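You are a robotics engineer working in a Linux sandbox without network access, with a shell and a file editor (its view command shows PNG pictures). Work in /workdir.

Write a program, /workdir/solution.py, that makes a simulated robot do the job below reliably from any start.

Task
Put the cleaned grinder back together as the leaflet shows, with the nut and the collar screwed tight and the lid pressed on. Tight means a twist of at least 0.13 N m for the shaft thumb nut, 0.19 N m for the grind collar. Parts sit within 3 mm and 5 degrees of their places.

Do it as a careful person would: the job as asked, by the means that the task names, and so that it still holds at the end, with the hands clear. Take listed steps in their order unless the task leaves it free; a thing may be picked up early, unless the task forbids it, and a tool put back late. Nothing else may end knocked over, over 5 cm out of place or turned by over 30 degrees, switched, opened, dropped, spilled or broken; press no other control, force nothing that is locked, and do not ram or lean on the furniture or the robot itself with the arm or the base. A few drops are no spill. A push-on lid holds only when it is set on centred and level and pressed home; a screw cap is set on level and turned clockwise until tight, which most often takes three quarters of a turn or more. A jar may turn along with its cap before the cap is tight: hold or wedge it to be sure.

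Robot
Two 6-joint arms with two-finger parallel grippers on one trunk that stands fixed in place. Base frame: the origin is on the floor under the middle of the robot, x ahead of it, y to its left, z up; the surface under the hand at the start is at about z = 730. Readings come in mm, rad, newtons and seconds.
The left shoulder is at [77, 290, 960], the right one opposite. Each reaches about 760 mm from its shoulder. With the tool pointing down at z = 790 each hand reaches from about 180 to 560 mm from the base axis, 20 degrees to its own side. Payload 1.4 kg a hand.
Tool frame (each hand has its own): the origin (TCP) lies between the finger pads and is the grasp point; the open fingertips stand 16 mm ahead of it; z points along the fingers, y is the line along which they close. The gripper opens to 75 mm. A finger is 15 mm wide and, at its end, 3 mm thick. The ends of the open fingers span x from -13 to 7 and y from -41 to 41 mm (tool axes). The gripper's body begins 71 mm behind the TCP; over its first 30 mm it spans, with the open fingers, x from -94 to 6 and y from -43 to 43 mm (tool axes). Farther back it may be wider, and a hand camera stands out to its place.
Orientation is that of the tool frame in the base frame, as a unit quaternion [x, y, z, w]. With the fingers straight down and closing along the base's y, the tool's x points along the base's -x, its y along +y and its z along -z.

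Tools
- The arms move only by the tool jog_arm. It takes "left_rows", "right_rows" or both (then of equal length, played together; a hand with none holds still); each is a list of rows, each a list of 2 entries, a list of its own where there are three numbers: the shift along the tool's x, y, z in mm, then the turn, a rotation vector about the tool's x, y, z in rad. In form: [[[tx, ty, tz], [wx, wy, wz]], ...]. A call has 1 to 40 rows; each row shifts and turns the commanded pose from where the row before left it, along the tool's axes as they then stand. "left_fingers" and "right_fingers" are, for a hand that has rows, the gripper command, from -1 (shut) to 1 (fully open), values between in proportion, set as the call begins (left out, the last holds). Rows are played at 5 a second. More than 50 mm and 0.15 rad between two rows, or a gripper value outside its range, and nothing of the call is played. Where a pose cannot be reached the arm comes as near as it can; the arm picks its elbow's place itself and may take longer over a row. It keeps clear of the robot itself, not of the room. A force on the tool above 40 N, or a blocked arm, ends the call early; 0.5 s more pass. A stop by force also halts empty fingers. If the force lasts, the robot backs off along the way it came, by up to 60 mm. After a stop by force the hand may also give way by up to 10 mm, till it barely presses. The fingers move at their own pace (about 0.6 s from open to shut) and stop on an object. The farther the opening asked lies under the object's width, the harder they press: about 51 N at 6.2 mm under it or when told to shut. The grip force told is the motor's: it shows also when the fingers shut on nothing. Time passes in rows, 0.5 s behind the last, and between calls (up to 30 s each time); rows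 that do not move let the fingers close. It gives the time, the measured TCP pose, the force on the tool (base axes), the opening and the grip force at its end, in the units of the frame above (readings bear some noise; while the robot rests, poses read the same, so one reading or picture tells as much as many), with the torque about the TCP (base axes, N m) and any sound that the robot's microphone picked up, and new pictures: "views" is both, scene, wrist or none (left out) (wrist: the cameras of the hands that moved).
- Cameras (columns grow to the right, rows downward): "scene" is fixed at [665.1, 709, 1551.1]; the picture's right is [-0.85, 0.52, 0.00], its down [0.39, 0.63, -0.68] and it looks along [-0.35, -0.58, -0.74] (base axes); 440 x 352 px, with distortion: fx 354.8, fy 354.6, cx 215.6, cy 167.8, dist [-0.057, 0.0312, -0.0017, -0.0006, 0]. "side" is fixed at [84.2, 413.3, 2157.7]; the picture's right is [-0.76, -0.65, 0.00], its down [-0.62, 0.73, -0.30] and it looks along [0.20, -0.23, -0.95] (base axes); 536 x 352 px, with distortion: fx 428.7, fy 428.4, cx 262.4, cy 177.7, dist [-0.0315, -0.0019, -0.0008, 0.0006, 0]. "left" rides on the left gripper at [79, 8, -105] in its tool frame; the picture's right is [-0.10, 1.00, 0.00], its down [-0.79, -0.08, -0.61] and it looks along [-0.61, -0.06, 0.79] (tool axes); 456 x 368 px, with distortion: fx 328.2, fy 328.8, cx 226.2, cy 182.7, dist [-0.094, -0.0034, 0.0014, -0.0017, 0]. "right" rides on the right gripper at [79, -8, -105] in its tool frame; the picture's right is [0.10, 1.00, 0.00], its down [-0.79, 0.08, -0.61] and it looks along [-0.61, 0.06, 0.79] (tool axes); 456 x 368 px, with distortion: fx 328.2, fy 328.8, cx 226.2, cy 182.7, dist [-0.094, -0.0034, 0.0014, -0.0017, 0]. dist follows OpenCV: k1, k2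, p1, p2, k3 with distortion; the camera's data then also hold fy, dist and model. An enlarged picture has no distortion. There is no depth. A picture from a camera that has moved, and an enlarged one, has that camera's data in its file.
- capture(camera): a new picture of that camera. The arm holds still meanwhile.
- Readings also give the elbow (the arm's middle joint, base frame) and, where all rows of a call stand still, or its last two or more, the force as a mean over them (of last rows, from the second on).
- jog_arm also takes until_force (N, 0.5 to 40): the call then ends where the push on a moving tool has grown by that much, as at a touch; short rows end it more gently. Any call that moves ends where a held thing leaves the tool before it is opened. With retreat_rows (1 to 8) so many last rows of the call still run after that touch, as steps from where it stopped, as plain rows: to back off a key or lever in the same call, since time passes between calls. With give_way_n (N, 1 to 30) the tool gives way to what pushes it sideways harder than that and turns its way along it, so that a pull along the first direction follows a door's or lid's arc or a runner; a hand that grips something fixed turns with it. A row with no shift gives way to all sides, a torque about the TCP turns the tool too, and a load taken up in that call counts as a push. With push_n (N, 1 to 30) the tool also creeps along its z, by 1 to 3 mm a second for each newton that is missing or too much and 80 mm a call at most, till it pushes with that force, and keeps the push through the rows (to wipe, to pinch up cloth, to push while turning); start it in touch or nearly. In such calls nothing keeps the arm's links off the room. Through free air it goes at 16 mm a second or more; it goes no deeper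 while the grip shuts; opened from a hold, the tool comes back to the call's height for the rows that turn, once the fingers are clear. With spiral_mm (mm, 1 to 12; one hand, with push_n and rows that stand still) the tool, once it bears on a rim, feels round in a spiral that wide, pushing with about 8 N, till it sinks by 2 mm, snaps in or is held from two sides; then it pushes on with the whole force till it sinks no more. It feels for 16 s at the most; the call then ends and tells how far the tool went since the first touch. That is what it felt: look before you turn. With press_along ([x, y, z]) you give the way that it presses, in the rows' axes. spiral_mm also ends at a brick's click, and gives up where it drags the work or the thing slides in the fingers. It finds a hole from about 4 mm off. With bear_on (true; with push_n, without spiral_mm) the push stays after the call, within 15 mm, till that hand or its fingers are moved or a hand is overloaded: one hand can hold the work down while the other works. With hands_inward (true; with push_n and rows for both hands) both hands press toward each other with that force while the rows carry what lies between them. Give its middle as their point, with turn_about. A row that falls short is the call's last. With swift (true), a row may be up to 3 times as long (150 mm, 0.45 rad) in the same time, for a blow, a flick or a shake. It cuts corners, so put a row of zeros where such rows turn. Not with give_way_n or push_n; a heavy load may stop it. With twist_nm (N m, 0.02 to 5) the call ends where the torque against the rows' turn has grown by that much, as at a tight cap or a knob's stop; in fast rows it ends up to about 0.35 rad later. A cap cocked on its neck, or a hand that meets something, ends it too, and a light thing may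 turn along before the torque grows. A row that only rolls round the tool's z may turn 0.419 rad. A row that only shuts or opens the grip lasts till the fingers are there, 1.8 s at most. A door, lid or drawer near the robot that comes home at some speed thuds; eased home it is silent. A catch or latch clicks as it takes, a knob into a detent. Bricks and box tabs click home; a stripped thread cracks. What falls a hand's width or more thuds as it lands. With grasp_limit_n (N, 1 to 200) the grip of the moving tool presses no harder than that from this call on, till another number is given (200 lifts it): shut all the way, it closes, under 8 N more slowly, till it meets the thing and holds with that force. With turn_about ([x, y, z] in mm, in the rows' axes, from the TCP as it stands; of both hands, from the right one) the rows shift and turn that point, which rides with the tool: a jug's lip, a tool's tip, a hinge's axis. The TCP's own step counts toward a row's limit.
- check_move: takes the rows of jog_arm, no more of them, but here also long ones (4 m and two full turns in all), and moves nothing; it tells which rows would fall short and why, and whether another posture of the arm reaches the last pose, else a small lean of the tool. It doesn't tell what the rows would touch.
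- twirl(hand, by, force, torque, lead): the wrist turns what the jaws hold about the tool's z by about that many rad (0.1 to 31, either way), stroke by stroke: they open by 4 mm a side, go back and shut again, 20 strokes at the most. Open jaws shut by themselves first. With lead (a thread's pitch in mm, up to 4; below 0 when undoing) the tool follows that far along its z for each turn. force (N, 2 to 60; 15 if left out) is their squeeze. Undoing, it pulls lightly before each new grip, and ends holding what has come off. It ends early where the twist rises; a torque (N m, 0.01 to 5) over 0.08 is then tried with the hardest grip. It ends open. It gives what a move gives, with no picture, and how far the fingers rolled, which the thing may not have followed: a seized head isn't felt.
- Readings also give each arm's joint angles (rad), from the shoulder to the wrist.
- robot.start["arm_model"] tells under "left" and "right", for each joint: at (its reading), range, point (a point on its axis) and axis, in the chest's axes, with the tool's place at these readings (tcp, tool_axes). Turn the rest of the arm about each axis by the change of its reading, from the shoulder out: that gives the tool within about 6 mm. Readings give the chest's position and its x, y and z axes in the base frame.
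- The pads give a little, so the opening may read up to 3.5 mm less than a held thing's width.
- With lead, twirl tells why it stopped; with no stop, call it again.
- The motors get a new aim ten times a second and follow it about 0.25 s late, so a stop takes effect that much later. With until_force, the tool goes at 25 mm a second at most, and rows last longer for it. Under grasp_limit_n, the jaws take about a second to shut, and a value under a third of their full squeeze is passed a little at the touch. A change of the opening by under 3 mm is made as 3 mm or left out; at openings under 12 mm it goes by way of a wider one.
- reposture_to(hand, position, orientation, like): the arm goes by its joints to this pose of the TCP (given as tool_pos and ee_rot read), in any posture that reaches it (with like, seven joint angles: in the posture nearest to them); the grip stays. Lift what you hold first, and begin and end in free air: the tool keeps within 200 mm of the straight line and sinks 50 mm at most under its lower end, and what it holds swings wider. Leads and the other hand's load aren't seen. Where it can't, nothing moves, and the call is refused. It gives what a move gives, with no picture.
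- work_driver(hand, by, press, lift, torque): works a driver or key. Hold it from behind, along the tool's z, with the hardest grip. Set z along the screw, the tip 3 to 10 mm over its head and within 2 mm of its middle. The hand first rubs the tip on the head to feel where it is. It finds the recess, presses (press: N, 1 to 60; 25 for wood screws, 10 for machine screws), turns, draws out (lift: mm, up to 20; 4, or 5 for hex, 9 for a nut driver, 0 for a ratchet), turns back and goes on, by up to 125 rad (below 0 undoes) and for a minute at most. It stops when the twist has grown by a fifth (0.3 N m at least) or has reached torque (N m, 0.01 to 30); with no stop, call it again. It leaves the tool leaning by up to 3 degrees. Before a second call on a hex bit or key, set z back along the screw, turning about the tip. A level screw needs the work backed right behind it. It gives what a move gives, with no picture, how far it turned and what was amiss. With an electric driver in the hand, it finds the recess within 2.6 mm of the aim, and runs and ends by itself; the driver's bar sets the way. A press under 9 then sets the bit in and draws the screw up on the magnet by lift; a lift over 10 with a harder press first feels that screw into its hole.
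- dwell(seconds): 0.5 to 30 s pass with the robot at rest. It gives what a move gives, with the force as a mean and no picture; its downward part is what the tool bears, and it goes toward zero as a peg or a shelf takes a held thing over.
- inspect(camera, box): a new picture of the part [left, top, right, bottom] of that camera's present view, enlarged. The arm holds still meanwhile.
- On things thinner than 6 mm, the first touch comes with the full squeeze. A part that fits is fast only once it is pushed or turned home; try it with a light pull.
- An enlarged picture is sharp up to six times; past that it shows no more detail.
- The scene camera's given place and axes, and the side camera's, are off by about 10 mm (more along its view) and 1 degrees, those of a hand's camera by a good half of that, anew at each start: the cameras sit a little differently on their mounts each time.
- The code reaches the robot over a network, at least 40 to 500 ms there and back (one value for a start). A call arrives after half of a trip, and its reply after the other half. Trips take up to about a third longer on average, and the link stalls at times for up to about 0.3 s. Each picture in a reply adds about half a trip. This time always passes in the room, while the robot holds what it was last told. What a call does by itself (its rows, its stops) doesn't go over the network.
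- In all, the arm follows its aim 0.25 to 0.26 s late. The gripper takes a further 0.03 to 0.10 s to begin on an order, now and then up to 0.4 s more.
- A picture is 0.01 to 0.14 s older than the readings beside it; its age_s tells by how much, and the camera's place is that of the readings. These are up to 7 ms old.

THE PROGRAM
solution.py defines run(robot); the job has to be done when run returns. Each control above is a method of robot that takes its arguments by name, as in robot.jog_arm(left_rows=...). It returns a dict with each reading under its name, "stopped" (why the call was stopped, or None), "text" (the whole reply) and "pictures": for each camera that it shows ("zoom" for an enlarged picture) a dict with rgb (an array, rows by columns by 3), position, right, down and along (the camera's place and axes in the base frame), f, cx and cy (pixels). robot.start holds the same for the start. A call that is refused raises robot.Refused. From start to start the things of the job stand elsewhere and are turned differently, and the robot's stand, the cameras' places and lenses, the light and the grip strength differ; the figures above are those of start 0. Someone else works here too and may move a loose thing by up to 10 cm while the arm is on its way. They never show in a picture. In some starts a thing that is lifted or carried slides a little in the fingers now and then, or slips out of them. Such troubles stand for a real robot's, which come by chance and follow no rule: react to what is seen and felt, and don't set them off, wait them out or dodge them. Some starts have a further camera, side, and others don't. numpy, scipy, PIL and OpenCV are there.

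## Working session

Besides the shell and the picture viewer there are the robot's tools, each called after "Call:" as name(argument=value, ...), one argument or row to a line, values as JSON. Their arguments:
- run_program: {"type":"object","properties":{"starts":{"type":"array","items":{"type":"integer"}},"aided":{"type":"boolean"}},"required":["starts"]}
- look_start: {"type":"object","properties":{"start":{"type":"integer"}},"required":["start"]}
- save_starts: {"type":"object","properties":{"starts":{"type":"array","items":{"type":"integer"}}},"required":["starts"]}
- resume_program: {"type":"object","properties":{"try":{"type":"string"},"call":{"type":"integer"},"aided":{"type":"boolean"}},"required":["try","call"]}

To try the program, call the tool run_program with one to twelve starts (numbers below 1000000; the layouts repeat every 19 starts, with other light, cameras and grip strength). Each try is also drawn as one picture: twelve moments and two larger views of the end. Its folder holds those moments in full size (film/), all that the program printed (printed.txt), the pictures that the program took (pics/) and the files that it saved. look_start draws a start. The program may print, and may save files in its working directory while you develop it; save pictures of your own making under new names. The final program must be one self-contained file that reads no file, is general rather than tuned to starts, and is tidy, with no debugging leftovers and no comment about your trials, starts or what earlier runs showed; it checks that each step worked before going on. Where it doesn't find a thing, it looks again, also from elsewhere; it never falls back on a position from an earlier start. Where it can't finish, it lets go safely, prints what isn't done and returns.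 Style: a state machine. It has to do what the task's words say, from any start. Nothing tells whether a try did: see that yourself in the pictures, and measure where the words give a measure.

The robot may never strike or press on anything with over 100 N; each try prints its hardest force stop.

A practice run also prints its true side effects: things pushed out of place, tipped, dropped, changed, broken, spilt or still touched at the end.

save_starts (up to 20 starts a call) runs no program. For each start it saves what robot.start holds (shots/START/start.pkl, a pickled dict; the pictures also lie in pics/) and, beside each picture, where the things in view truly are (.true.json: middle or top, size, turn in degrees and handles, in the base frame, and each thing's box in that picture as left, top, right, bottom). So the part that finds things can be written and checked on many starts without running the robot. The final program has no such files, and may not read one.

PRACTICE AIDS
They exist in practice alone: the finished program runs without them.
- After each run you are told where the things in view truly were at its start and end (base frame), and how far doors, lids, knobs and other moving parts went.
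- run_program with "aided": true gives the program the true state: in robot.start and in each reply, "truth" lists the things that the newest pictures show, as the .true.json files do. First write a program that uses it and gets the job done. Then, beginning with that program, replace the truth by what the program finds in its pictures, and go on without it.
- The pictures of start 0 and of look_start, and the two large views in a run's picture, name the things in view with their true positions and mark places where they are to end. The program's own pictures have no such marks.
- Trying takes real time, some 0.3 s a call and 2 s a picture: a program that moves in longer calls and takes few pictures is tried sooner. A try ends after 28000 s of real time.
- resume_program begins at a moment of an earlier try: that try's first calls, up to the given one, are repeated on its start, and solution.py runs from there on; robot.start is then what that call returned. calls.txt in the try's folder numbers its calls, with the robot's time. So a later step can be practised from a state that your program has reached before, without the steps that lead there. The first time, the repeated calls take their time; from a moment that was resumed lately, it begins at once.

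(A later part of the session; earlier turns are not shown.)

```bash
cd /workdir; cat src/f_arm.py src/l_job.py
```

```text
# ---------------------------------------------------------------- the arms

class Setback(Exception):
    """A step did not work out; the state machine decides what to do next."""


def probes(shape):
    """Points on a shape's edges, as balls without size."""
    points = shape.points[::max(1, len(shape.points) // 150)]
    return np.c_[points, np.zeros(len(points))]


def moved(frame, balls):
    return np.c_[apply(frame, balls[:, :3]), balls[:, 3]]


class Arm:
    """One arm: where its hand truly is, and how it is moved.

    `q` are the joint angles as read.  The errors between them and the true pose are the stand's
    shift and turn, an offset for each joint, the sag of four joints, and a drift for the rest.
    """

    DRIFT = np.array([0.8, 0.8, 0.8, 0.002, 0.002, 0.002])
    ERRORS = np.r_[8, 8, 5, 0.015, 0.015, 0.01, 0.002, 0.01, 0.01, 0.05, 0.05, 0.05, 5e-4, 5e-4, 0.005, 0.006, DRIFT]
    SAG = (0.0006, 0.0003, 0.006, 0.015)
    STIFFNESS = np.array([80, 80, 80, 10, 10, 10])
    MASSES = np.array([1.47, 0.98, 0.47, 0.4, 0.7])
    LAG = np.array([2, 4, 5, 3, 3, 3]) * 1e-3
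    WIND_UP = np.array([24, 48, 36, 36, 36, 36]) * 1e-3
    GIRTH = [45] * 10 + [55, 48]
    RUN_UP = 22.0

    def __init__(self, robot, side, belief):
        self.robot, self.side, self.belief = robot, side, belief
        self.chain = Chain(robot.start["arm_model"][side], np.round(robot.start["chest position"]))
        self.span = belief.add(np.r_[np.zeros(12), self.SAG, np.zeros(6)], self.ERRORS)
        self.told = self.aim = self.told_in(robot.start)
        self.adrift, self.play, self.played = True, 0.0, 0
        self.bias = self.sway = np.zeros(3)
        self.load, self.width, self.errand, self.spoilt = None, 0.0, None, []
        self.read(robot.start)
        belief.constrain(self.jacobian()[:3], apply(inverse(self.frame), self.told[:3, 3]), [5] * 3)
        outward = np.sign(self.chain.base[1])
        self.home = hand_down(self.chain.base * (1, 1, 0) + (300, 130 * outward, 1000), 0.4 * outward, 15 * DEG)
        self.lens = robot.start["pictures"][side]
        mount = inverse(self.told) @ camera_frame(self.lens)
        self.camera = Thing(belief, "camera", mount, (3.6, 3.6, 7.7, 0.007, 0.007, 0.007), self)
        self.fingers = Thing(belief, "fingers", np.eye(4), (0.1, 0.1, 0.1, 0.002, 0.002, 0.002), self)

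    def told_in(self, reply):
        return pose(Rotation.from_quat(reply[f"{self.side}_ee_rot"]).as_matrix(), reply[f"{self.side}_tool_pos"])

    def read(self, reply):
        self.angles = reply[f"{self.side}_joint angles"]
        self.gap = float(reply[f"{self.side}_finger_gap"])
        self.force = np.array(reply[f"{self.side}_contact_force"])
        self.note(self.told_in(reply))

    def note(self, told):
        distance, angle = gap_between(self.told, told)
        if distance + 250 * angle > 0.3:
            self.belief.fade(slice(self.span.stop - 6, self.span.stop),
                             math.exp(-(distance + 250 * angle + 2) / 120), self.DRIFT)
        self.told = told
        self.q, aimed = self.chain.solve(told), self.chain.solve(self.aim)
        if self.q is None:
            self.q = np.array(self.angles)[Chain.JOINTS]
        if aimed is not None and not self.adrift:
            self.play = -0.002 * np.clip((aimed[0] - self.q[0]) / 0.003, -1, 1)

    # The error model

    def weights(self, q):
        """Torques of gravity on the four joints that sag."""
        points, axes, tool = self.chain.links(q)
        wrist = apply(tool, self.chain.wrist)
        centres = np.array([(points[1] + points[2]) / 2, 0.55 * points[2] + 0.45 * points[3],
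                            (points[3] + wrist) / 2, wrist, apply(tool, (-44, 0, -100))])
        arms = [self.MASSES[j - 1:] @ (centres[j - 1:] - points[j]) for j in range(1, 5)]
        return (np.cross(arms, -9.81e-3 * UP) * axes[1:5]).sum(axis=1)

    def bend(self, q):
        errors = self.belief.mean[self.span]
        return errors[6:12] + np.r_[self.play, errors[12:16] * self.weights(q), 0]

    def ends(self):
        """The errors before and behind the joints, as poses."""
        errors, base = self.belief.mean[self.span], self.chain.base
        return shift(*base) @ twist(errors[:6]) @ shift(*-base), twist(errors[16:])

    def frame_at(self, q):
        stand, drift = self.ends()
        return stand @ self.chain.forward(q + self.bend(q)) @ drift

    @property
    def frame(self):
        return self.frame_at(self.q)

    def joints_for(self, frame):
        """The readings at which the hand truly has this pose; None out of reach."""
        stand, drift = self.ends()
        true = self.chain.solve(inverse(stand) @ frame @ inverse(drift))
        return None if true is None else true - self.bend(true - self.belief.mean[self.span][6:12])

    def strain(self, frames, pitch, least=0.05):
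        """How awkward each of a stack of poses is for a hand that should lean by `pitch`; infinite if it is impossible."""
        stand, drift = self.ends()
        q = self.chain.solve_all(inverse(stand) @ frames @ inverse(drift)) - self.belief.mean[self.span][6:12]
        slack, (back, side, along) = self.chain.slack(q), frames[:, 2, :3].T
        lean = np.arctan2(-back, -along)
        costs = (0.35 * np.abs(q[:, 5]) + 0.4 * np.abs(q[:, 4] - math.pi / 2) + 5 * np.maximum(0, 0.2 - slack)
                 + 2 * np.abs(side) + 1.15 * np.abs(lean - pitch) + 2 * np.maximum(0, np.abs(lean) - 0.6))
        for failed in self.spoilt:
            turned_by = 3 - (frames[:, :3, :3] * failed[:3, :3]).sum(axis=(1, 2))
            costs += 1.2 * np.exp(-8 * turned_by) * (np.linalg.norm(frames[:, :3, 3] - failed[:3, 3], axis=1) < 100)
        return np.where((slack > least) & (along < -0.34) & (np.abs(side) < 0.55), costs, np.inf)

    def jacobian(self):
        points, axes, tool = self.chain.links(self.q + self.bend(self.q))
        joints = adjoint(inverse(tool)) @ np.c_[np.cross(points, axes), axes].T
        result = np.zeros((6, len(self.belief.mean)))
        result[:, self.span] = np.c_[adjoint(inverse(tool) @ shift(*self.chain.base)), joints,
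                                     joints[:, 1:5] * self.weights(self.q), np.eye(6)]
        return result

    def balls(self, q, gap=None, frame=None):
        """The arm as balls (x, y, z, radius): coarse and as read, or, given a gap, with the true hand in detail."""
        points, _, tool = self.chain.links(q)
        frame = tool if gap is None else frame
        links = np.vstack([np.linspace(points[1], points[2], 6), np.linspace(points[2], points[3], 6)[1:], points[4]])
        hand = COARSE_HAND if gap is None else hand_balls(round(gap))
        return np.vstack([np.c_[links, self.GIRTH], moved(frame, hand)])

    def load_balls(self):
        return moved(self.load.local, probes(self.load.shape)) if self.load else None

    # Moving

    def rows(self, aims):
        """Rows of jog_arm through these commanded poses, and the pose after each."""
        rows, poses = [], [self.aim]
        for aim in aims:
            start = poses[-1]
            distance, angle = gap_between(start, aim)
            count = max(1, math.ceil(distance / 48), math.ceil(angle / 0.145))
            for k in range(count):
                poses.append(between(start, aim, (k + 1) / count))
                step = untwist(inverse(poses[-2]) @ poses[-1])
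                rows.append([step[:3].tolist(), step[3:].tolist()])
        return rows, poses[1:]

    def jog(self, aims, gap=None, **options):
        """Play commanded poses.  Returns the last reply; `adrift` tells that the aim is no longer known."""
        rows, poses = self.rows(aims)
        self.played += len(rows)
        if gap is not None:
            options[f"{self.side}_fingers"] = float(np.clip(gap / 37.5 - 1, -1, 1))
        for i in range(0, len(rows), 40):
            reply = self.robot.jog_arm(**{f"{self.side}_rows": rows[i:i + 40]}, **options)
            cut_short = bool(reply["stopped"]) or "out of reach" in reply["text"]
            self.aim = poses[:i + 40][-1]
            self.adrift = self.adrift or cut_short or "push_n" in options
            self.read(reply)
            if cut_short or "push_n" in options:
                self.aim = self.told
                break
        return reply

    def follow(self, path, gap=None, **options):
        """Play joint angles; a move that is cut short is a setback."""
        reply = self.jog([self.chain.forward(q) for q in path], gap, **options)
        if reply["stopped"] or "out of reach" in reply["text"]:
            raise Setback(f"the {self.side} arm was stopped: {reply['stopped'] or 'out of reach'}")

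    def paced(self, path):
        """A closely spaced path thinned to rows as long as allowed, slowing toward both ends."""
        path = np.vstack([self.q, path])
        poses = [self.chain.forward(q) for q in path]
        lengths = np.cumsum([0] + [max(np.divide(gap_between(a, b), (46, 0.14))) for a, b in zip(poses, poses[1:])])
        marks = np.cumsum(np.r_[0.5, np.ones(math.ceil(lengths[-1] + 0.1) - 1), 0.4, 0.15, 0])
        return np.array([np.interp(marks * lengths[-1] / marks[-1], lengths, joint) for joint in path.T]).T

    def objection(self, path):
        """Why the robot would not go through these joint angles; empty if it would."""
        poses = [self.aim] + [self.chain.forward(q) for q in path[::math.ceil(len(path) / 40)]]
        steps = [untwist(inverse(a) @ b) for a, b in zip(poses, poses[1:])]
        try:
            reply = self.robot.check_move(**{f"{self.side}_rows": [[s[:3].tolist(), s[3:].tolist()] for s in steps]})
        except self.robot.Refused:
            return ""
        return reply.get(f"{self.side} hand would fall short") or ""

    def regain(self):
        """In free air: make sure of the commanded pose, which is lost at a stop and creeps over many rows."""
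        if self.adrift or self.played > 150:
            self.aim = self.told if self.adrift else self.aim
            try:
                self.read(self.robot.reposture_to(
                    hand=self.side, position=self.aim[:3, 3].tolist(), like=list(self.angles),
                    orientation=Rotation.from_matrix(self.aim[:3, :3]).as_quat().tolist()))
                self.adrift, self.played = False, 0
            except self.robot.Refused:
                pass

    def grip(self, gap, force=200):
        self.jog([self.aim], gap, grasp_limit_n=force)

    def line(self, goal, way, heights):
        """Joint angles for poses that lie back from a goal by these heights."""
        path = [self.joints_for(shift(*(np.asarray(way) * height)) @ goal) for height in heights]
        if min(self.chain.slack(q) for q in path) < 0:
            raise Setback(f"the {self.side} arm cannot reach there")

    def glide(self, goal, way, gain, **options):
        """Come in to a pose against the direction `way`, with each joint turning one way so that its lag repeats.

        What the hand misses by is made up for in the next glide.
        """
        shares = np.array([0.5, 1, 1, 0.7, 0.4, 0.15, 0, 0, 0])
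        path = self.line(shift(*self.bias) @ goal, way, self.RUN_UP * np.array([0.7, 1, 1, 0.85, 0.7, 0.5, 0.3, 0.12, 0]))
        signs = np.where(path[-1] - path[1] > -2e-3, 1, -1)
        extra = signs * np.maximum(self.WIND_UP - signs * (path[-1] - path[1]), 0)
        self.follow(path - shares[:, None] * extra + signs * self.LAG, **options)
        self.bias = np.clip(self.bias + gain * np.clip(goal[:3, 3] - self.frame[:3, 3], -4, 4), -6, 6)

    def advance(self, goal, step=3.0, **options):
        """Go straight on to a pose near by, keeping the lag that the joints have."""
        count = math.ceil(gap_between(self.frame, goal)[0] / step)
        offset = goal[:3, 3] - self.frame[:3, 3]
        path = self.line(self.frame, offset, np.arange(count + 1) / count)
        self.follow(path[1:] - path[0] + self.chain.solve(self.aim), **options)

    def settle(self, goal, gaps, within):
        """Bring an empty hand to a pose near by.  Going from one gap to the other shakes the joints free of friction."""
        for _ in range(4):
            aim = shift(*self.bias) @ goal
            count = math.ceil(gap_between(self.frame, aim)[0] / 8 + 0.01)
            self.follow(self.line(aim, self.frame[:3, 3] - aim[:3, 3], np.arange(count)[::-1] / count), gaps[0])
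            self.grip(gaps[1])
            miss = goal[:3, 3] - self.frame[:3, 3]
            if norm(miss @ goal[:3, :3] * (1, 0.5, 1)) < within:
                break
            self.bias = np.clip(self.bias + 0.5 * miss, -5, 5)
            within *= 1.15

    def line_up(self, goal, way, height, within, look=lambda: None, **options):
        """Come to rest at a height over goal(), at most `within` to its side, with the joints ready to go on."""
        looked = None
        for gain in (0.8, 0.5, 0.4, 0.4):
            self.glide(shift(*(height * way)) @ goal(), way, gain, **options)
            if looked is None or gap_between(looked, self.frame)[0] > 3:
                looked = self.frame
                look()
            if norm(np.cross(goal()[:3, 3] - self.frame[:3, 3], way)) < within:
                break
            within *= 1.25

    def slide(self, offset, step=10.0, gap=None, **options):
        """Move straight by an offset in the base frame."""
        count = math.ceil(norm(offset) / step)
        path = self.line(self.frame, offset, np.arange(1, count + 1) / count)
        self.follow(path + self.LAG * np.clip((path[-1] - self.q) / 0.01, -1, 1), gap, **options)

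    def wiggle(self, goal, reach, force):
        """Press with a force at a pose while circling ever wider, till the hand sinks or truly strays by `reach`.

        What the hand ends aside by is made up for in the next wiggle.
        """
        lean, start, way = self.lean(PAD, force), self.frame[:3, 3], unit(force)

        def circle(radii):
            angles = heading(self.frame[:3, 3] - start) + 0.9 * np.arange(len(radii))
            self.follow([self.line(shift(*self.sway) @ goal, (math.cos(a), math.sin(a), 0), [r])[0] + lean
                         for a, r in zip(angles, radii)])

        for radius in (2.5, 3.7, 4.8, 6, 7):
            circle([radius] * 9)
            gone = self.frame[:3, 3] - start
            if gone @ way > 1.5 or norm(np.cross(gone, way)) > reach:
                break
        circle(np.linspace(radius, 0, 10))
        self.sway = np.clip(self.sway + 0.7 * np.cross(np.cross(way, goal[:3, 3] - self.frame[:3, 3]), way), -4, 4)

    def lean(self, point, force):
        """How far the joints are told to go on so that a point of the hand presses with a force."""
        points, axes, _ = self.chain.links(self.q)
        torques = (np.cross(apply(self.told, point) - points, force) * axes).sum(axis=1) / 1000
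        return torques * (1 / self.STIFFNESS + np.r_[0, self.SAG, 0])


# ---------------------------------------------------------------- the state machine

class Job(Finder):
    """The state machine.  Each state is a method that does one step and returns the next state."""

    PATIENCE = 18
    LID_FORCE = 30.0

    def __init__(self, robot):
        super().__init__(robot)
        self.done, self.direct, self.misplaced, self.troubles = [], False, False, 0

    def run(self):
        state = self.decide
        while state:
            try:
                state = state()
            except Exception as setback:
                state = self.meet(setback, state)

    def meet(self, setback, state):
        """A step did not work out: note what follows from that."""
        print(f"Setback: {setback}.")
        self.troubles += 3 if state == self.search else 1
        if isinstance(setback, Lost):
            self.lose(setback.thing)
        if state == self.seat and self.body not in self.missing:
            self.direct = False
        if state == self.fetch:
            self.misplaced = False
        for arm in self.arms:
            if arm.errand is not None:
                arm.spoilt.append(arm.errand)
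            arm.errand = None
        return self.recover if self.troubles <= self.PATIENCE else self.give_up

    def decide(self):
        """Choose the next state from how things stand."""
        if self.troubles > self.PATIENCE:
            return self.give_up
        if not self.parts:
            return self.look_over
        if self.missing:
            return self.search
        if not self.part:
            return self.choose
        if self.part.holder in self.arms:
            return self.seat if self.direct else self.lay_aside
        return self.check if self.part.holder is self.body and not self.misplaced else self.fetch

    def look_over(self):
        self.survey()
        return self.decide

    def search(self):
        self.gather()
        return self.decide

    def choose(self):
        """Go on to the leaflet's next part."""
        left = [part for part in self.parts if part not in self.done]
        if not left:
            return self.finish
        self.part, self.troubles = min(left, key=lambda part: list(RECIPES).index(part.kind)), 0
        for arm in self.arms:
            arm.spoilt = []
        return self.decide

    def fetch(self):
        """Take the part: to its seat if a grasp leads there well, else to a better place on the board."""
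        part = self.part
        onward = self.families(part, self.to_seat(part))
        grasp, self.direct = self.plan_grasp(part, part.frame, self.arms, onward), True
        if not grasp or grasp.cost > 6:
            aside = self.families(part, self.to_board(part, (0,) if part.kind == "chute" else (0, 11, -11)))
            detour = self.plan_grasp(part, part.frame, self.arms, aside)
            if detour and (not grasp or detour.cost + 1.5 < grasp.cost):
                grasp, onward, self.direct = detour, aside, False
        if not grasp and part.holder:
            raise Setback(f"no way to take the {part.kind}")
        if not grasp:
            return self.draw_out
        self.take(part, grasp, onward)
        self.misplaced = False
        return self.decide

    def draw_out(self):
        self.troubles, self.direct = self.troubles + 1, False
        self.tug(self.part)
        return self.decide

    def lay_aside(self):
        self.troubles += 1
        self.set_down(self.part)
        return self.decide

    def seat(self):
        part, arm, recipe = self.part, self.part.holder, RECIPES[self.part.kind]
        seat = self.insert(arm, part)
        height = self.offset(part, seat)[0][2] if recipe.rest else 0
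        self.let_go(arm, self.body, self.body.frame[:3, 2], max(35, recipe.guide + 15))
        self.expect(part, seat @ shift(z=height))
        return self.decide

    def expect(self, part, local):
        """A part should now lie on the grinder in about this pose."""
        recipe = RECIPES[part.kind]
        spread = (1, 1, 1.3 if part.kind == "spring" else 3, 0.04, 0.04, 1 if recipe.turns == 24 else 0.05)
        part.put(self.body.frame @ local @ twist(recipe.droop), spread, self.body)

    def check(self):
        """See whether the part sits in its place; a doubt gets a second opinion from other sides."""
        part = self.part
        found = self.confirm(part, 2)
        if found and self.misfit(part) > 1:
            part.loosen((1.5, 1.5, 3, 0.06, 0.06, 0.1), level_axes(part.shape, np.eye(4)))
            found = self.confirm(part, 2, True)
        if found is False:
            raise Lost(part)
        if self.misfit(part) > 1:
            self.misplaced = True
            raise Setback(f"the {part.kind} is not in its place")
        return self.tighten if part.kind in THREADS else self.press_lid if part.kind == "lid" else self.tick

    def tighten(self):
        self.screw(self.part)
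        return self.verify

    def press_lid(self):
        self.press(self.part, self.LID_FORCE)
        return self.verify

    def verify(self):
        """A part that was screwed or pressed on has to be all the way down."""
        part = self.part
        part.loosen((0.5, 0.5, 1.5, 0.02, 0.02, 0.1), level_axes(part.shape, np.eye(4)))
        found, height = self.confirm(part, 2), self.offset(part, self.nearest_seat(part))[0][2]
        if found is False or self.misfit(part) > 1 or part.kind in THREADS and height > 2.5:
            raise Setback(f"the {part.kind} is not all the way down")
        return self.tick

    def tick(self):
        print(f"The {self.part.kind} is in its place.")
        self.done.append(self.part)
        self.part = None
        return self.decide

    def recover(self):
        """See what the hands still hold, and bring them out into free air."""
        for arm in self.arms:
            arm.jog([arm.aim] * 3)
            if arm.load and arm.gap < 0.5 * arm.width:
                self.note_fall(arm)
            if self.room(arm, alone=True).clearance(arm.q, arm.gap, arm.load_balls()) < 8:
                if not arm.load:
                    arm.grip(max(arm.gap + 6, 13))
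                on_body = self.part and norm((self.body.frame[:3, 3] - arm.frame[:3, 3])[:2]) < 100
                self.leave(arm, self.body.frame[:3, 2] if on_body else way_out(arm.frame), 45)
        return self.decide

    def note_fall(self, arm):
        """A part has left the fingers: over its seat it may have fallen in."""
        part, arm.load = arm.load, None
        part.hand_over(None, [1] * 6)
        seat = self.nearest_seat(part)
        if norm(self.offset(part, seat)[0][:2]) < 8:
            self.expect(part, seat @ shift(z=RECIPES[part.kind].rest))
        else:
            self.lose(part)

    def give_up(self):
        """Lay down what is held, get clear, and tell what is left."""
        for arm in self.arms:
                if arm.load:
                    self.set_down(arm.load)
        left = [part.kind for part in self.parts if part not in self.done] or ["everything"]
        print("Not done: " + ", ".join(sorted(left, key=[*RECIPES, "everything"].index)) + ".")
        return self.finish

    def finish(self):
        for arm in self.arms * 2:
                self.park(arm)
        return None


def run(robot):
    Job(robot).run()
```

```bash
cd /workdir; cat src/i_skills.py src/j_fasten.py
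```

```text
# ---------------------------------------------------------------- taking, seating and setting down parts

class Lost(Setback):
    """A thing is not where it was."""

    def __init__(self, thing):
        super().__init__(f"the {thing.kind} is not where it was")
        self.thing = thing


def level_axes(shape, frame):
    """The room's axes at the middle of a shape, in the shape's own frame."""
    return pose(frame[:3, :3].T, (shape.low + shape.high) / 2)


def depth_in(part, hand, way):
    """How far a part stands out over the pads of a hand with this pose, in a direction."""
    return (apply(part.frame, part.shape.points) @ way).max() - apply(hand, PAD) @ way


class Fitter(Planner):
    """The hands' skills."""

    MARKS = ("collar", "hopper", "bellows")

    def look_for(self, arm, part):
        """Look at a part that a hand is about to take.  Tells whether it was found; None if the camera cannot see it."""
        return self.sight(arm, [part])[0] if self.in_sight(arm, part) else None

    def close_on(self, part, grasp, plan):
        """Shut the fingers on a part, with the grasp planned anew as it is seen better.  Returns that grasp."""
        seen = False
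        for look in range(3):
            arm, goal = grasp.arm, part.frame @ grasp.local
            hover = shift(*(self.HOVER * way_out(goal))) @ goal
            distance, angle = gap_between(arm.frame, hover)
            if look and distance < 12 and angle < 0.1:
                break
            self.travel(arm, hover, grasp.opening)
            found = self.look_for(arm, part)
            if found is False:
                raise Lost(part)
            seen, grasp = seen or found, plan([arm]) if look < 2 else grasp
            if not grasp:
                raise Setback(f"the {part.kind} cannot be taken as planned")
        goal = part.frame @ grasp.local
        clear = min(depth_in(part, goal, way_out(goal)) + 11, self.HOVER)
        arm.settle(shift(*(clear * way_out(goal))) @ goal, (max(grasp.opening - 10, 0), grasp.opening), 1.6)
        if (grasp.width < 25 or not seen) and self.look_for(arm, part) is False and not seen:
            raise Lost(part)
        arm.settle(part.frame @ grasp.local, (grasp.opening, grasp.width + 5), 1.0 + 0.02 * grasp.width)
        arm.grip(0, RECIPES[part.kind].force)
        return grasp

    def take(self, part, grasp, onward):
        """Pick a part up from the table or from the grinder."""
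        grasp = self.close_on(part, grasp, lambda arms: self.plan_grasp(part, part.frame, arms, onward))
        arm, way, rise = grasp.arm, way_out(part.frame @ grasp.local), 30
        if abs(arm.gap - grasp.width + 1) > min(4, 0.6 * grasp.width):
            raise Setback(f"the fingers missed the {part.kind}") if part.holder else Lost(part)
        if part.holder is self.body:
            way, rise = self.body.frame[:3, 2], RECIPES[part.kind].guide + 8
        self.hold(arm, part, grasp)
        arm.slide(rise * way)

    def tug(self, part):
        """Pinch a part that offers no proper grasp, and draw it to a freer place.  It may turn on the way."""
        pinches = Pinches(part)

        def plan(arms):
            return self.plan_grasp(part, part.frame, arms, lambda *_: 0, pinches)

        grasp = plan(self.arms)
        if not grasp or self.close_on(part, grasp, plan).arm.gap < 2:
            raise Lost(part)
        arm, rise = grasp.arm, BOARD + 9 - apply(part.frame, sole(part.shape))[:, 2].min()
        arm.load, arm.width = part, arm.gap
        part.hand_over(arm, (2, 2, 1, 0.1, 0.1, 0.2), level_axes(part.shape, part.frame))
        arm.slide(rise * UP + 5 * unit((arm.chain.base - part.middle) * (1, 1, 0)), 4)
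        arm.slide(self.plan_tug(arm))
        arm.slide(-8 * UP, 4)
        self.let_go(arm, None, UP, 35, grasp.opening)

    def hold(self, arm, part, grasp):
        """The fingers have shut on a part: it has come to their middle and lies along the pads."""
        arm.load, arm.width = part, arm.gap
        centre, line = grasp.grip[:3, 3], grasp.grip[:3, 2]
        unsure = angle_between(part.frame[:3, 2], UP) > 0.1 or grasp.width < 8
        part.hand_over(arm, (0.4, 0.4, 0.3, 0.03, 0.03, 0.06) * np.array(3 if unsure else 1), centre)
        closing = np.r_[part.local[1, :3], 0, 0, 0]
        self.belief.rewrite(part.span, np.eye(len(self.belief.mean))[part.span], 9 * np.outer(closing, closing))
        lines = [line, grasp.grip[:3, 0]] if centre[0] and part.kind == "chute" else [line]
        jacobian = [closing[:3] @ adjoint(shift(*-centre))[:3], *(np.r_[0, 0, 0, np.cross(line, closing[:3])] for line in lines)]
        miss = np.r_[-apply(part.local, centre)[1], -np.dot(lines, closing[:3])]
        self.belief.constrain(jacobian @ part.jacobian_from(arm), miss, [0.2 + 0.6 * unsure] + [0.02] * len(lines))

    def see_held(self, arm, look):
        """Look at a held part; it is sought more widely if it has slid in the fingers."""
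        part, local = arm.load, arm.load.local
        pads = inverse(local) @ shift(*PAD)
        for spread in ((2.5, 0.4, 2.5, 0.05, 0.2, 0.05), (4, 0.6, 4, 0.12, 0.35, 0.12), None):
            if look() is not False:
                return
            if spread:
                part.loosen(spread, pads)
        part.put(arm.frame @ local, (1, 0.5, 1, 0.03, 0.05, 0.03), arm, pads)
        raise Setback(f"the {part.kind} is not in the fingers as it was")

    def post_watcher(self, arm, part, descent):
        """Bring the other hand's camera where it sees a held part come down, from the side.  Returns that arm, or None."""
        watcher, middle = self.other(arm), part.middle
        points = apply(part.frame, probes(part.shape)[::3, :3])
        covers = self.covers(part, ()) + [(hand_shape(round(arm.gap)), shift(*descent) @ arm.frame, 0.8)]

        def merit(eye):
            angle = angle_between(eye - middle, arm.camera.frame[:3, 3] - middle)
            shown = (self.showing(points, eye, part, [arm]) + 2 * (1 - hidden_by(covers, points + descent, eye).mean())) / 3
            return min(1, 1.25 * shown) ** 1.5 * min(1, math.sin(angle) / 0.75)

        local = apply(inverse(watcher.camera.frame), middle)
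        if (150 < local[2] < 340 and angle_between(local, (0, -0.2, 1)) < 0.25 and merit(watcher.camera.frame[:3, 3]) > 0.7
                and self.room(watcher).from_robot(watcher.q) > 30):
            return watcher
        frame = self.viewpoint(watcher, middle, (250, 300, 350), merit, (25, 35, 12, 45), 45)
        return watcher if frame is not None and self.go(watcher, frame, 75) else None

    def compare(self, arm, part):
        """Look at a part and the grinder in one picture.  Returns the part's fit, False or None."""
        marks = [thing for thing in self.things if thing.holder is self.body and thing is not part and thing.kind in self.MARKS]
        things = [self.body, *sorted(marks, key=lambda thing: thing.local[2, 3])[-2:], part]
        seat = RECIPES[part.kind].seat
        seat = apply(self.body.frame, seat if part.kind in ("cup", "chute") else (0, 0, seat[2] - 8 if marks else 135))
        around = seat + 42 * np.array([(1, 0, 0), (-1, 0, 0), (0, 1, 0), (0, -1, 0), (0, 0, -0.4)])
        points = np.vstack([apply(part.frame, part.shape.points), around])
        *known, found = self.sight(arm, things, points, 3)
        if False in known and not any(known):
            slant = angle_between(self.body.frame[:3, 2], UP)
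            self.body.loosen((8, 8, 0.3 + 20 * slant, 0.002 + slant / 5, 0.002 + slant / 5, 0.15), (25, 0, 0))
            if not any(self.sight(arm, things[:-1])):
                raise Lost(self.body)
            found = self.sight(arm, things, points, 3)[-1]
        return found

    def offset(self, part, seat):
        """A part's place relative to a seat, and its tilt."""
        relative = inverse(self.body.frame @ seat) @ part.frame
        return relative[:3, 3], angle_between(relative[:3, 2], UP)

    def insert(self, arm, part):
        """Bring a held part down into its place, or onto its thread.  Returns the seat."""
        recipe, clear = RECIPES[part.kind], RECIPES[part.kind].guide + 3
        way = self.body.frame[:3, 2]

        def goal():
            return self.body.frame @ seat @ inverse(part.local)

        for look in range(3):
            best = self.to_seat(part, False)(arm, inverse(part.local), arm.gap + 1)
            if not best:
                raise Setback(f"the {part.kind} cannot be seated as it is held")
            _, place, drop = best
            seat = place @ shift(*-recipe.gives * unit(apply(inverse(part.local), PAD) * (1, 1, 0)))
            hover = shift(*((clear + arm.RUN_UP) * way)) @ goal()
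            distance, angle = gap_between(arm.frame, hover)
            if look and distance < 12 and angle < 0.1:
                break
            self.travel(arm, hover)
            self.see_held(arm, lambda: self.compare(arm, part))
        watcher = self.post_watcher(arm, part, -arm.RUN_UP * way)
        if watcher and recipe.width < 25:
            self.compare(watcher, part)

        def look():
            fits = [self.compare(camera, part) for camera in (watcher, arm) if camera]
            return any(fits) or (False if False in fits else None)

        def height():
            return self.offset(part, seat)[0][2]

        def astray():
            return norm(self.offset(part, seat)[0][:2])

        for attempt in range(5):
            arm.line_up(goal, way, clear, 0.8, lambda: self.see_held(arm, look))
            for level in sorted({max(recipe.guide - 3.5, drop - 1), max(recipe.guide - 8, drop - 1), drop - 1})[::-1]:
                if height() > level:
                    arm.advance(shift(*(level * way)) @ goal(), 2 if level > recipe.guide - 9 else 4)
                for _ in range(2):
                    if height() > max(level + 1.2, drop + 0.8) and astray() < 5:
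                        arm.wiggle(shift(*((height() - 1) * way)) @ goal(), 1.8 + 0.4 * attempt, -1.5 * way)
                if height() > level + 3 or astray() > 5:
                    break
            part.loosen((0.5, 0.5, 1, 0.04, 0.04, 0.03), apply(inverse(part.local), PAD))
            look()
            if height() < recipe.rest + recipe.drop + 1.5 and astray() < 2.8:
                return place
            arm.slide(max(clear + 4 - height(), 5) * way, 5)
            if attempt:
                part.loosen(np.array([1, 0.2, 1, 0.01, 0.02, 0.01]) * min(2, recipe.guide / 3, norm(part.shape.high) / 20),
                            inverse(part.local) @ shift(*PAD))
        raise Setback(f"the {part.kind} does not go in")

    def let_go(self, arm, holder, way, rise, opening=13):
        """Open the fingers and leave; the part stays with a holder, or in the room."""
        part = arm.load
        arm.follow([arm.q])
        arm.grip(max(arm.gap + 6, opening))
        arm.load = None
        part.hand_over(holder, (1, 1, 1, 0.03, 0.03, 0.05))
        self.leave(arm, way, max(rise, depth_in(part, arm.frame, way) + 22))

    def set_down(self, part):
        """Lay a held part on a free place of the board; it is let go askew if the hand has no room otherwise."""
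        arm, destination = part.holder, self.to_board(part, (0, 6, -6, 12, -12, 30, -30, 50, -50))
        for _ in range(3):
            before = part.local
            way = destination(arm, inverse(before), arm.gap + 1)
            if not way:
                raise Setback(f"no place to set the {part.kind} down")
            frame, goal = way[1:]
            self.travel(arm, shift(z=8 + arm.RUN_UP) @ lowered(part.shape, goal @ before, BOARD) @ inverse(before))
            with contextlib.suppress(Setback):
                self.see_held(arm, lambda: self.sight(arm, [part])[0])
            if gap_between(before, part.local)[1] < 0.1:
                break
        goal = lowered(part.shape, goal @ part.local, BOARD) @ inverse(part.local)
        arm.glide(shift(z=8) @ goal, UP, 0)
        arm.advance(shift(z=-1) @ goal)
        self.let_go(arm, None, UP, 35)
        frame = shift(*(part.middle - apply(frame, (part.shape.low + part.shape.high) / 2)) * (1, 1, 0)) @ frame
        loose = 0.005 if frame[2, 2] > 0.99 else 0.08
        part.put(frame, (4, 4, 0.3 + 20 * loose, loose, loose, 0.15), None, level_axes(part.shape, frame))

    def confirm(self, part, enough, afresh=False):
        """Look at a part on the grinder till enough cameras have found it.  Tells whether any has; None if none sees it."""
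        fits = []
        for moving, arm in itertools.product((afresh, True), self.arms):
            if sum(map(bool, fits)) >= (1 if moving and not afresh else enough):
                break
            if self.face(arm, part) if moving else self.in_sight(arm, part):
                fits.append(self.compare(arm, part))
                if fits[-1] is False and fits.count(False) == 2 and not any(fits):
                    part.loosen((3, 3, 8, 0.2, 0.2, 0.2), level_axes(part.shape, np.eye(4)))
        return any(fits) or (False if False in fits else None)

    def nearest_seat(self, part):
        local = inverse(self.body.frame) @ part.frame
        return min(self.seats(part), key=lambda seat: np.dot(gap_between(seat, local), (1, 20)))

    def misfit(self, part):
        """How far a part on the grinder is from its place, as a share of what is allowed."""
        recipe = RECIPES[part.kind]
        seat = self.nearest_seat(part) @ twist(recipe.droop)
        place, tilt = self.offset(part, seat)
        turn = gap_between(seat, part.local)[1] if recipe.turns < 24 else tilt
        leeway = 5 * DEG + 1.2 / (part.shape.high - part.shape.low).max()
        if part.kind == "spring":
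            return max(norm(place[:2]) / 4.5, place[2] / 3, turn / (2 * leeway))
        return max(norm(place[:2]) / 2.8, -place[2] / 3, (place[2] - recipe.rest) / 2.5, turn / leeway)


# ---------------------------------------------------------------- screwing and pressing

@dataclass
class Thread:
    """A thread's lead and the grip that turns it.

    Near its end it is turned in pieces; it is tight once the wrist has lagged by so much more than usual so often.
    """

    lead: float
    force: float
    piece: float
    lag: float
    times: int


THREADS = {"nut": Thread(1.25, 200, 0.45, 1.15 * DEG, 4), "collar": Thread(1.5, 35, 0.24, 2.2 * DEG, 2)}
TIP = np.array([5.0, 0.0, 16.0])


def longest_run(flags):
    """First and last index of the longest stretch of true flags; None if there is none."""
    runs = [list(group) for flag, group in itertools.groupby(range(len(flags)), flags.__getitem__) if flag]
    return max(((run[0], run[-1]) for run in runs), key=lambda ends: ends[1] - ends[0], default=None)


class Fastener(Fitter):
    """Turning and pressing along the shaft, with a hand that may have to lean to get there."""

    def on_shaft(self, part, local, angle, height):
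        """The pose of a hand that holds a part so, at an angle and a height over its seat."""
        return self.body.frame @ shift(*RECIPES[part.kind].seat) @ shift(z=height) @ spin(z=angle) @ local

    def stroke_ends(self, arm, part, local, heights):
        """The angles from and to which a hand can turn a part clockwise; None if it cannot."""
        room, opening = self.room(arm, [part], alone=True), RECIPES[part.kind].width + 10
        radial = heading(-apply(inverse(self.body.frame), arm.chain.base)) - heading(local[:3, 1]) + TURN / 4
        angles = radial + np.linspace(1.2, -1.2, 21)
        run = longest_run([all(room.at(self.on_shaft(part, local, angle, height), opening, cap=2, slack=0.07) > 1
                               for height in heights) for angle in angles])
        return run and (angles[run[0]], angles[run[1]])

    def turn(self, arm, part, local, angles, heights, **options):
        """Swing the hand about the shaft from one angle and height to another."""
        shares = np.linspace(0, 1, 2 + int(abs(angles[1] - angles[0]) / 0.135))
        path = [arm.joints_for(shift(*arm.bias) @ self.on_shaft(part, local, np.interp(share, (0, 1), angles),
                                                                np.interp(share, (0, 1), heights)))
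                for share in np.r_[shares[1:-1], 1 - 0.3 * shares[1], 1]]
        if min(map(arm.chain.slack, path)) < 0:
            raise Setback(f"the {arm.side} arm cannot turn the {part.kind}")
        if min(map(self.room(arm).from_robot, path)) < 30:
            self.park(self.other(arm))
        arm.jog([arm.chain.forward(q) for q in path], **options)

    def lag(self, arm):
        """How far the hand trails a clockwise turn about the shaft."""
        return float(rotvec(arm.told @ inverse(arm.aim)) @ self.body.frame[:3, 2])

    def plan_strokes(self, part):
        """The arm, its hold and the ends of its strokes for screwing a part on."""
        recipe, choices = RECIPES[part.kind], []
        for arm in self.arms:
            for pitch in range(5, 55, 5):
                local = recipe.grips[0][1] @ spin(y=math.pi - pitch * DEG) @ shift(*-PAD)
                ends = self.stroke_ends(arm, part, local, (0, recipe.rest, recipe.rest + 15 + Arm.RUN_UP))
                if ends and ends[0] - ends[1] > 0.5:
                    choices.append((ends[0] - ends[1] - pitch / 25, len(choices), arm, local, ends))
                    if ends[0] - ends[1] > 2:
                        break
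        if not choices:
            raise Setback(f"no hand can turn the {part.kind}")
        return max(choices)[2:]

    def stroke(self, arm, part, local, ends, height, hard):
        """Grip a part, turn it clockwise and let go.  Returns the angle reached and the wrist's last lag.

        With a lag given as `hard` it goes in pieces, and ends at the first that is as hard.
        """
        recipe, thread = RECIPES[part.kind], THREADS[part.kind]
        sink = 4 if height > recipe.rest - 0.6 else 0
        arm.grip(0, thread.force)
        if abs(arm.gap - recipe.width + 1) > 4:
            raise Setback(f"the fingers missed the {part.kind}")
        marks = np.linspace(*ends, 1 + math.ceil((ends[0] - ends[1]) / thread.piece) if hard else 2)
        heights = np.maximum(height - thread.lead * (ends[0] - marks) / TURN, 0) - sink
        for k in range(1, len(marks)):
            self.turn(arm, part, local, marks[k - 1:k + 1], heights[k - 1:k + 1], **({} if hard else {"twist_nm": 0.4}))
            lag = None if arm.adrift else self.lag(arm)
            if lag is None or hard and lag > hard:
                break
        arm.follow([arm.q])
        arm.grip(recipe.width + 10)
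        return wrap(heading((inverse(self.body.frame) @ arm.frame @ inverse(local))[:3, 0]) - marks[k]) + marks[k], lag

    def screw(self, part):
        """Screw a part on, stroke by stroke, till the wrist is wound up against it time and again."""
        recipe, thread = RECIPES[part.kind], THREADS[part.kind]
        arm, local, ends = self.plan_strokes(part)
        seat, way, gaps = shift(*recipe.seat), self.body.frame[:3, 2], (recipe.width + 14, recipe.width + 5)

        def height():
            return max(self.offset(part, seat)[0][2], 0)

        def start():
            return self.on_shaft(part, local, ends[0], height())

        self.travel(arm, shift(*(30 * way)) @ start(), recipe.width)
        arm.settle(shift(*(15 * way)) @ start(), gaps[::-1], 2.5)
        self.compare(arm, part)
        arm.settle(start(), gaps, 1.5)
        easy, turned, looked, tight, stopped = [0.7 * DEG], 0.0, 0.0, 0, False
        for _ in range(round((recipe.rest / thread.lead + 4) * TURN / (ends[0] - ends[1])) + 2 * thread.times):
            near = stopped or tight or height() < 0.9 + thread.lead * (ends[0] - ends[1]) / TURN
            hard = min(np.median(easy), 1.2 * DEG) + thread.lag if near else None
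            reached, lag = self.stroke(arm, part, local, ends, height(), hard)
            stopped = lag is None
            if not stopped and not near:
                easy.append(lag)
            tight += not stopped and bool(near) and lag > hard
            if tight == thread.times:
                return self.leave(arm, way, 35)
            turned += ends[0] - reached
            lower = max(height() - thread.lead * (ends[0] - reached) / TURN, 0)
            part.put(self.body.frame @ seat @ shift(z=lower), (0.2, 0.2, 0.6, 0.01, 0.01, 1), self.body)
            arm.regain()
            self.turn(arm, part, local, (reached, ends[0]), (lower, lower))
            if near or turned - looked > 0.9 * TURN:
                looked = turned
                self.body.loosen((0.5, 0.5, 0.05, 0.001, 0.001, 0.01))
                if self.compare(arm, part) is False:
                    raise Setback(f"the {part.kind} does not follow its thread")
            if norm(start()[:3, 3] - arm.frame[:3, 3]) > 3:
                arm.settle(start(), gaps, 2.2)
        raise Setback(f"the {part.kind} does not get tight")

    def press(self, part, force):
        """Press on the middle of a part's top with the shut fingertips, harder and harder till the force is felt.

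        A stop takes the force away before it can be read; the arm was then held up against all that was asked of it.
        """
        way, choices = self.body.frame[:3, 2], []
        top = apply(part.local, (0, 0, part.shape.high[2]))
        for arm, pitch in itertools.product(self.arms, np.arange(5, 65, 5) * DEG):
            local = hand_down(top, heading(-apply(inverse(self.body.frame), arm.chain.base)), pitch) @ shift(*-TIP)
            frames = np.array([shift(*(h * way)) @ self.body.frame @ local for h in (-5, 10 + arm.RUN_UP)])
            room = self.room(arm, [part], alone=True)
            if all(room.at(frame, 0, slack=0.1) > 3 for frame in frames):
                choices.append((pitch + min(arm.strain(frames, 0)[1], 9), len(choices), arm, local))
        if not choices:
            raise Setback(f"no hand can press the {part.kind}")
        _, _, arm, local = min(choices)
        self.travel(arm, shift(*((10 + arm.RUN_UP) * way)) @ self.body.frame @ local, 0)
        arm.line_up(lambda: self.body.frame @ local, way, 10, 1.5, lambda: self.compare(arm, part))
        arm.advance(shift(*(-3 * way)) @ self.body.frame @ local)
        touch, push, felt = arm.chain.solve(arm.aim), np.zeros(3), arm.force
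        while felt @ way < force and norm(push) < 1.7 * force:
            missing = (force + 2) * way - felt
            push = push + missing * min(1, 14 / norm(missing))
            path = np.linspace(arm.chain.solve(arm.aim), touch + arm.lean(TIP, -push), 6)[[1, 2, 3, 4, 5, 5, 5]]
            stopped = arm.jog([arm.chain.forward(q) for q in path])["stopped"]
            felt = 0.88 * push if stopped else arm.force
            if arm.adrift and not stopped or arm.frame[:3, 3] @ way < (self.body.frame @ local)[:3, 3] @ way - 30:
                break
        if not arm.adrift:
            arm.follow(np.linspace(arm.chain.solve(arm.aim), touch, 10)[1:])
        self.leave(arm, way, 30)
        if felt @ way < force - 3:
            raise Setback(f"the {part.kind} was not pressed hard enough")
```

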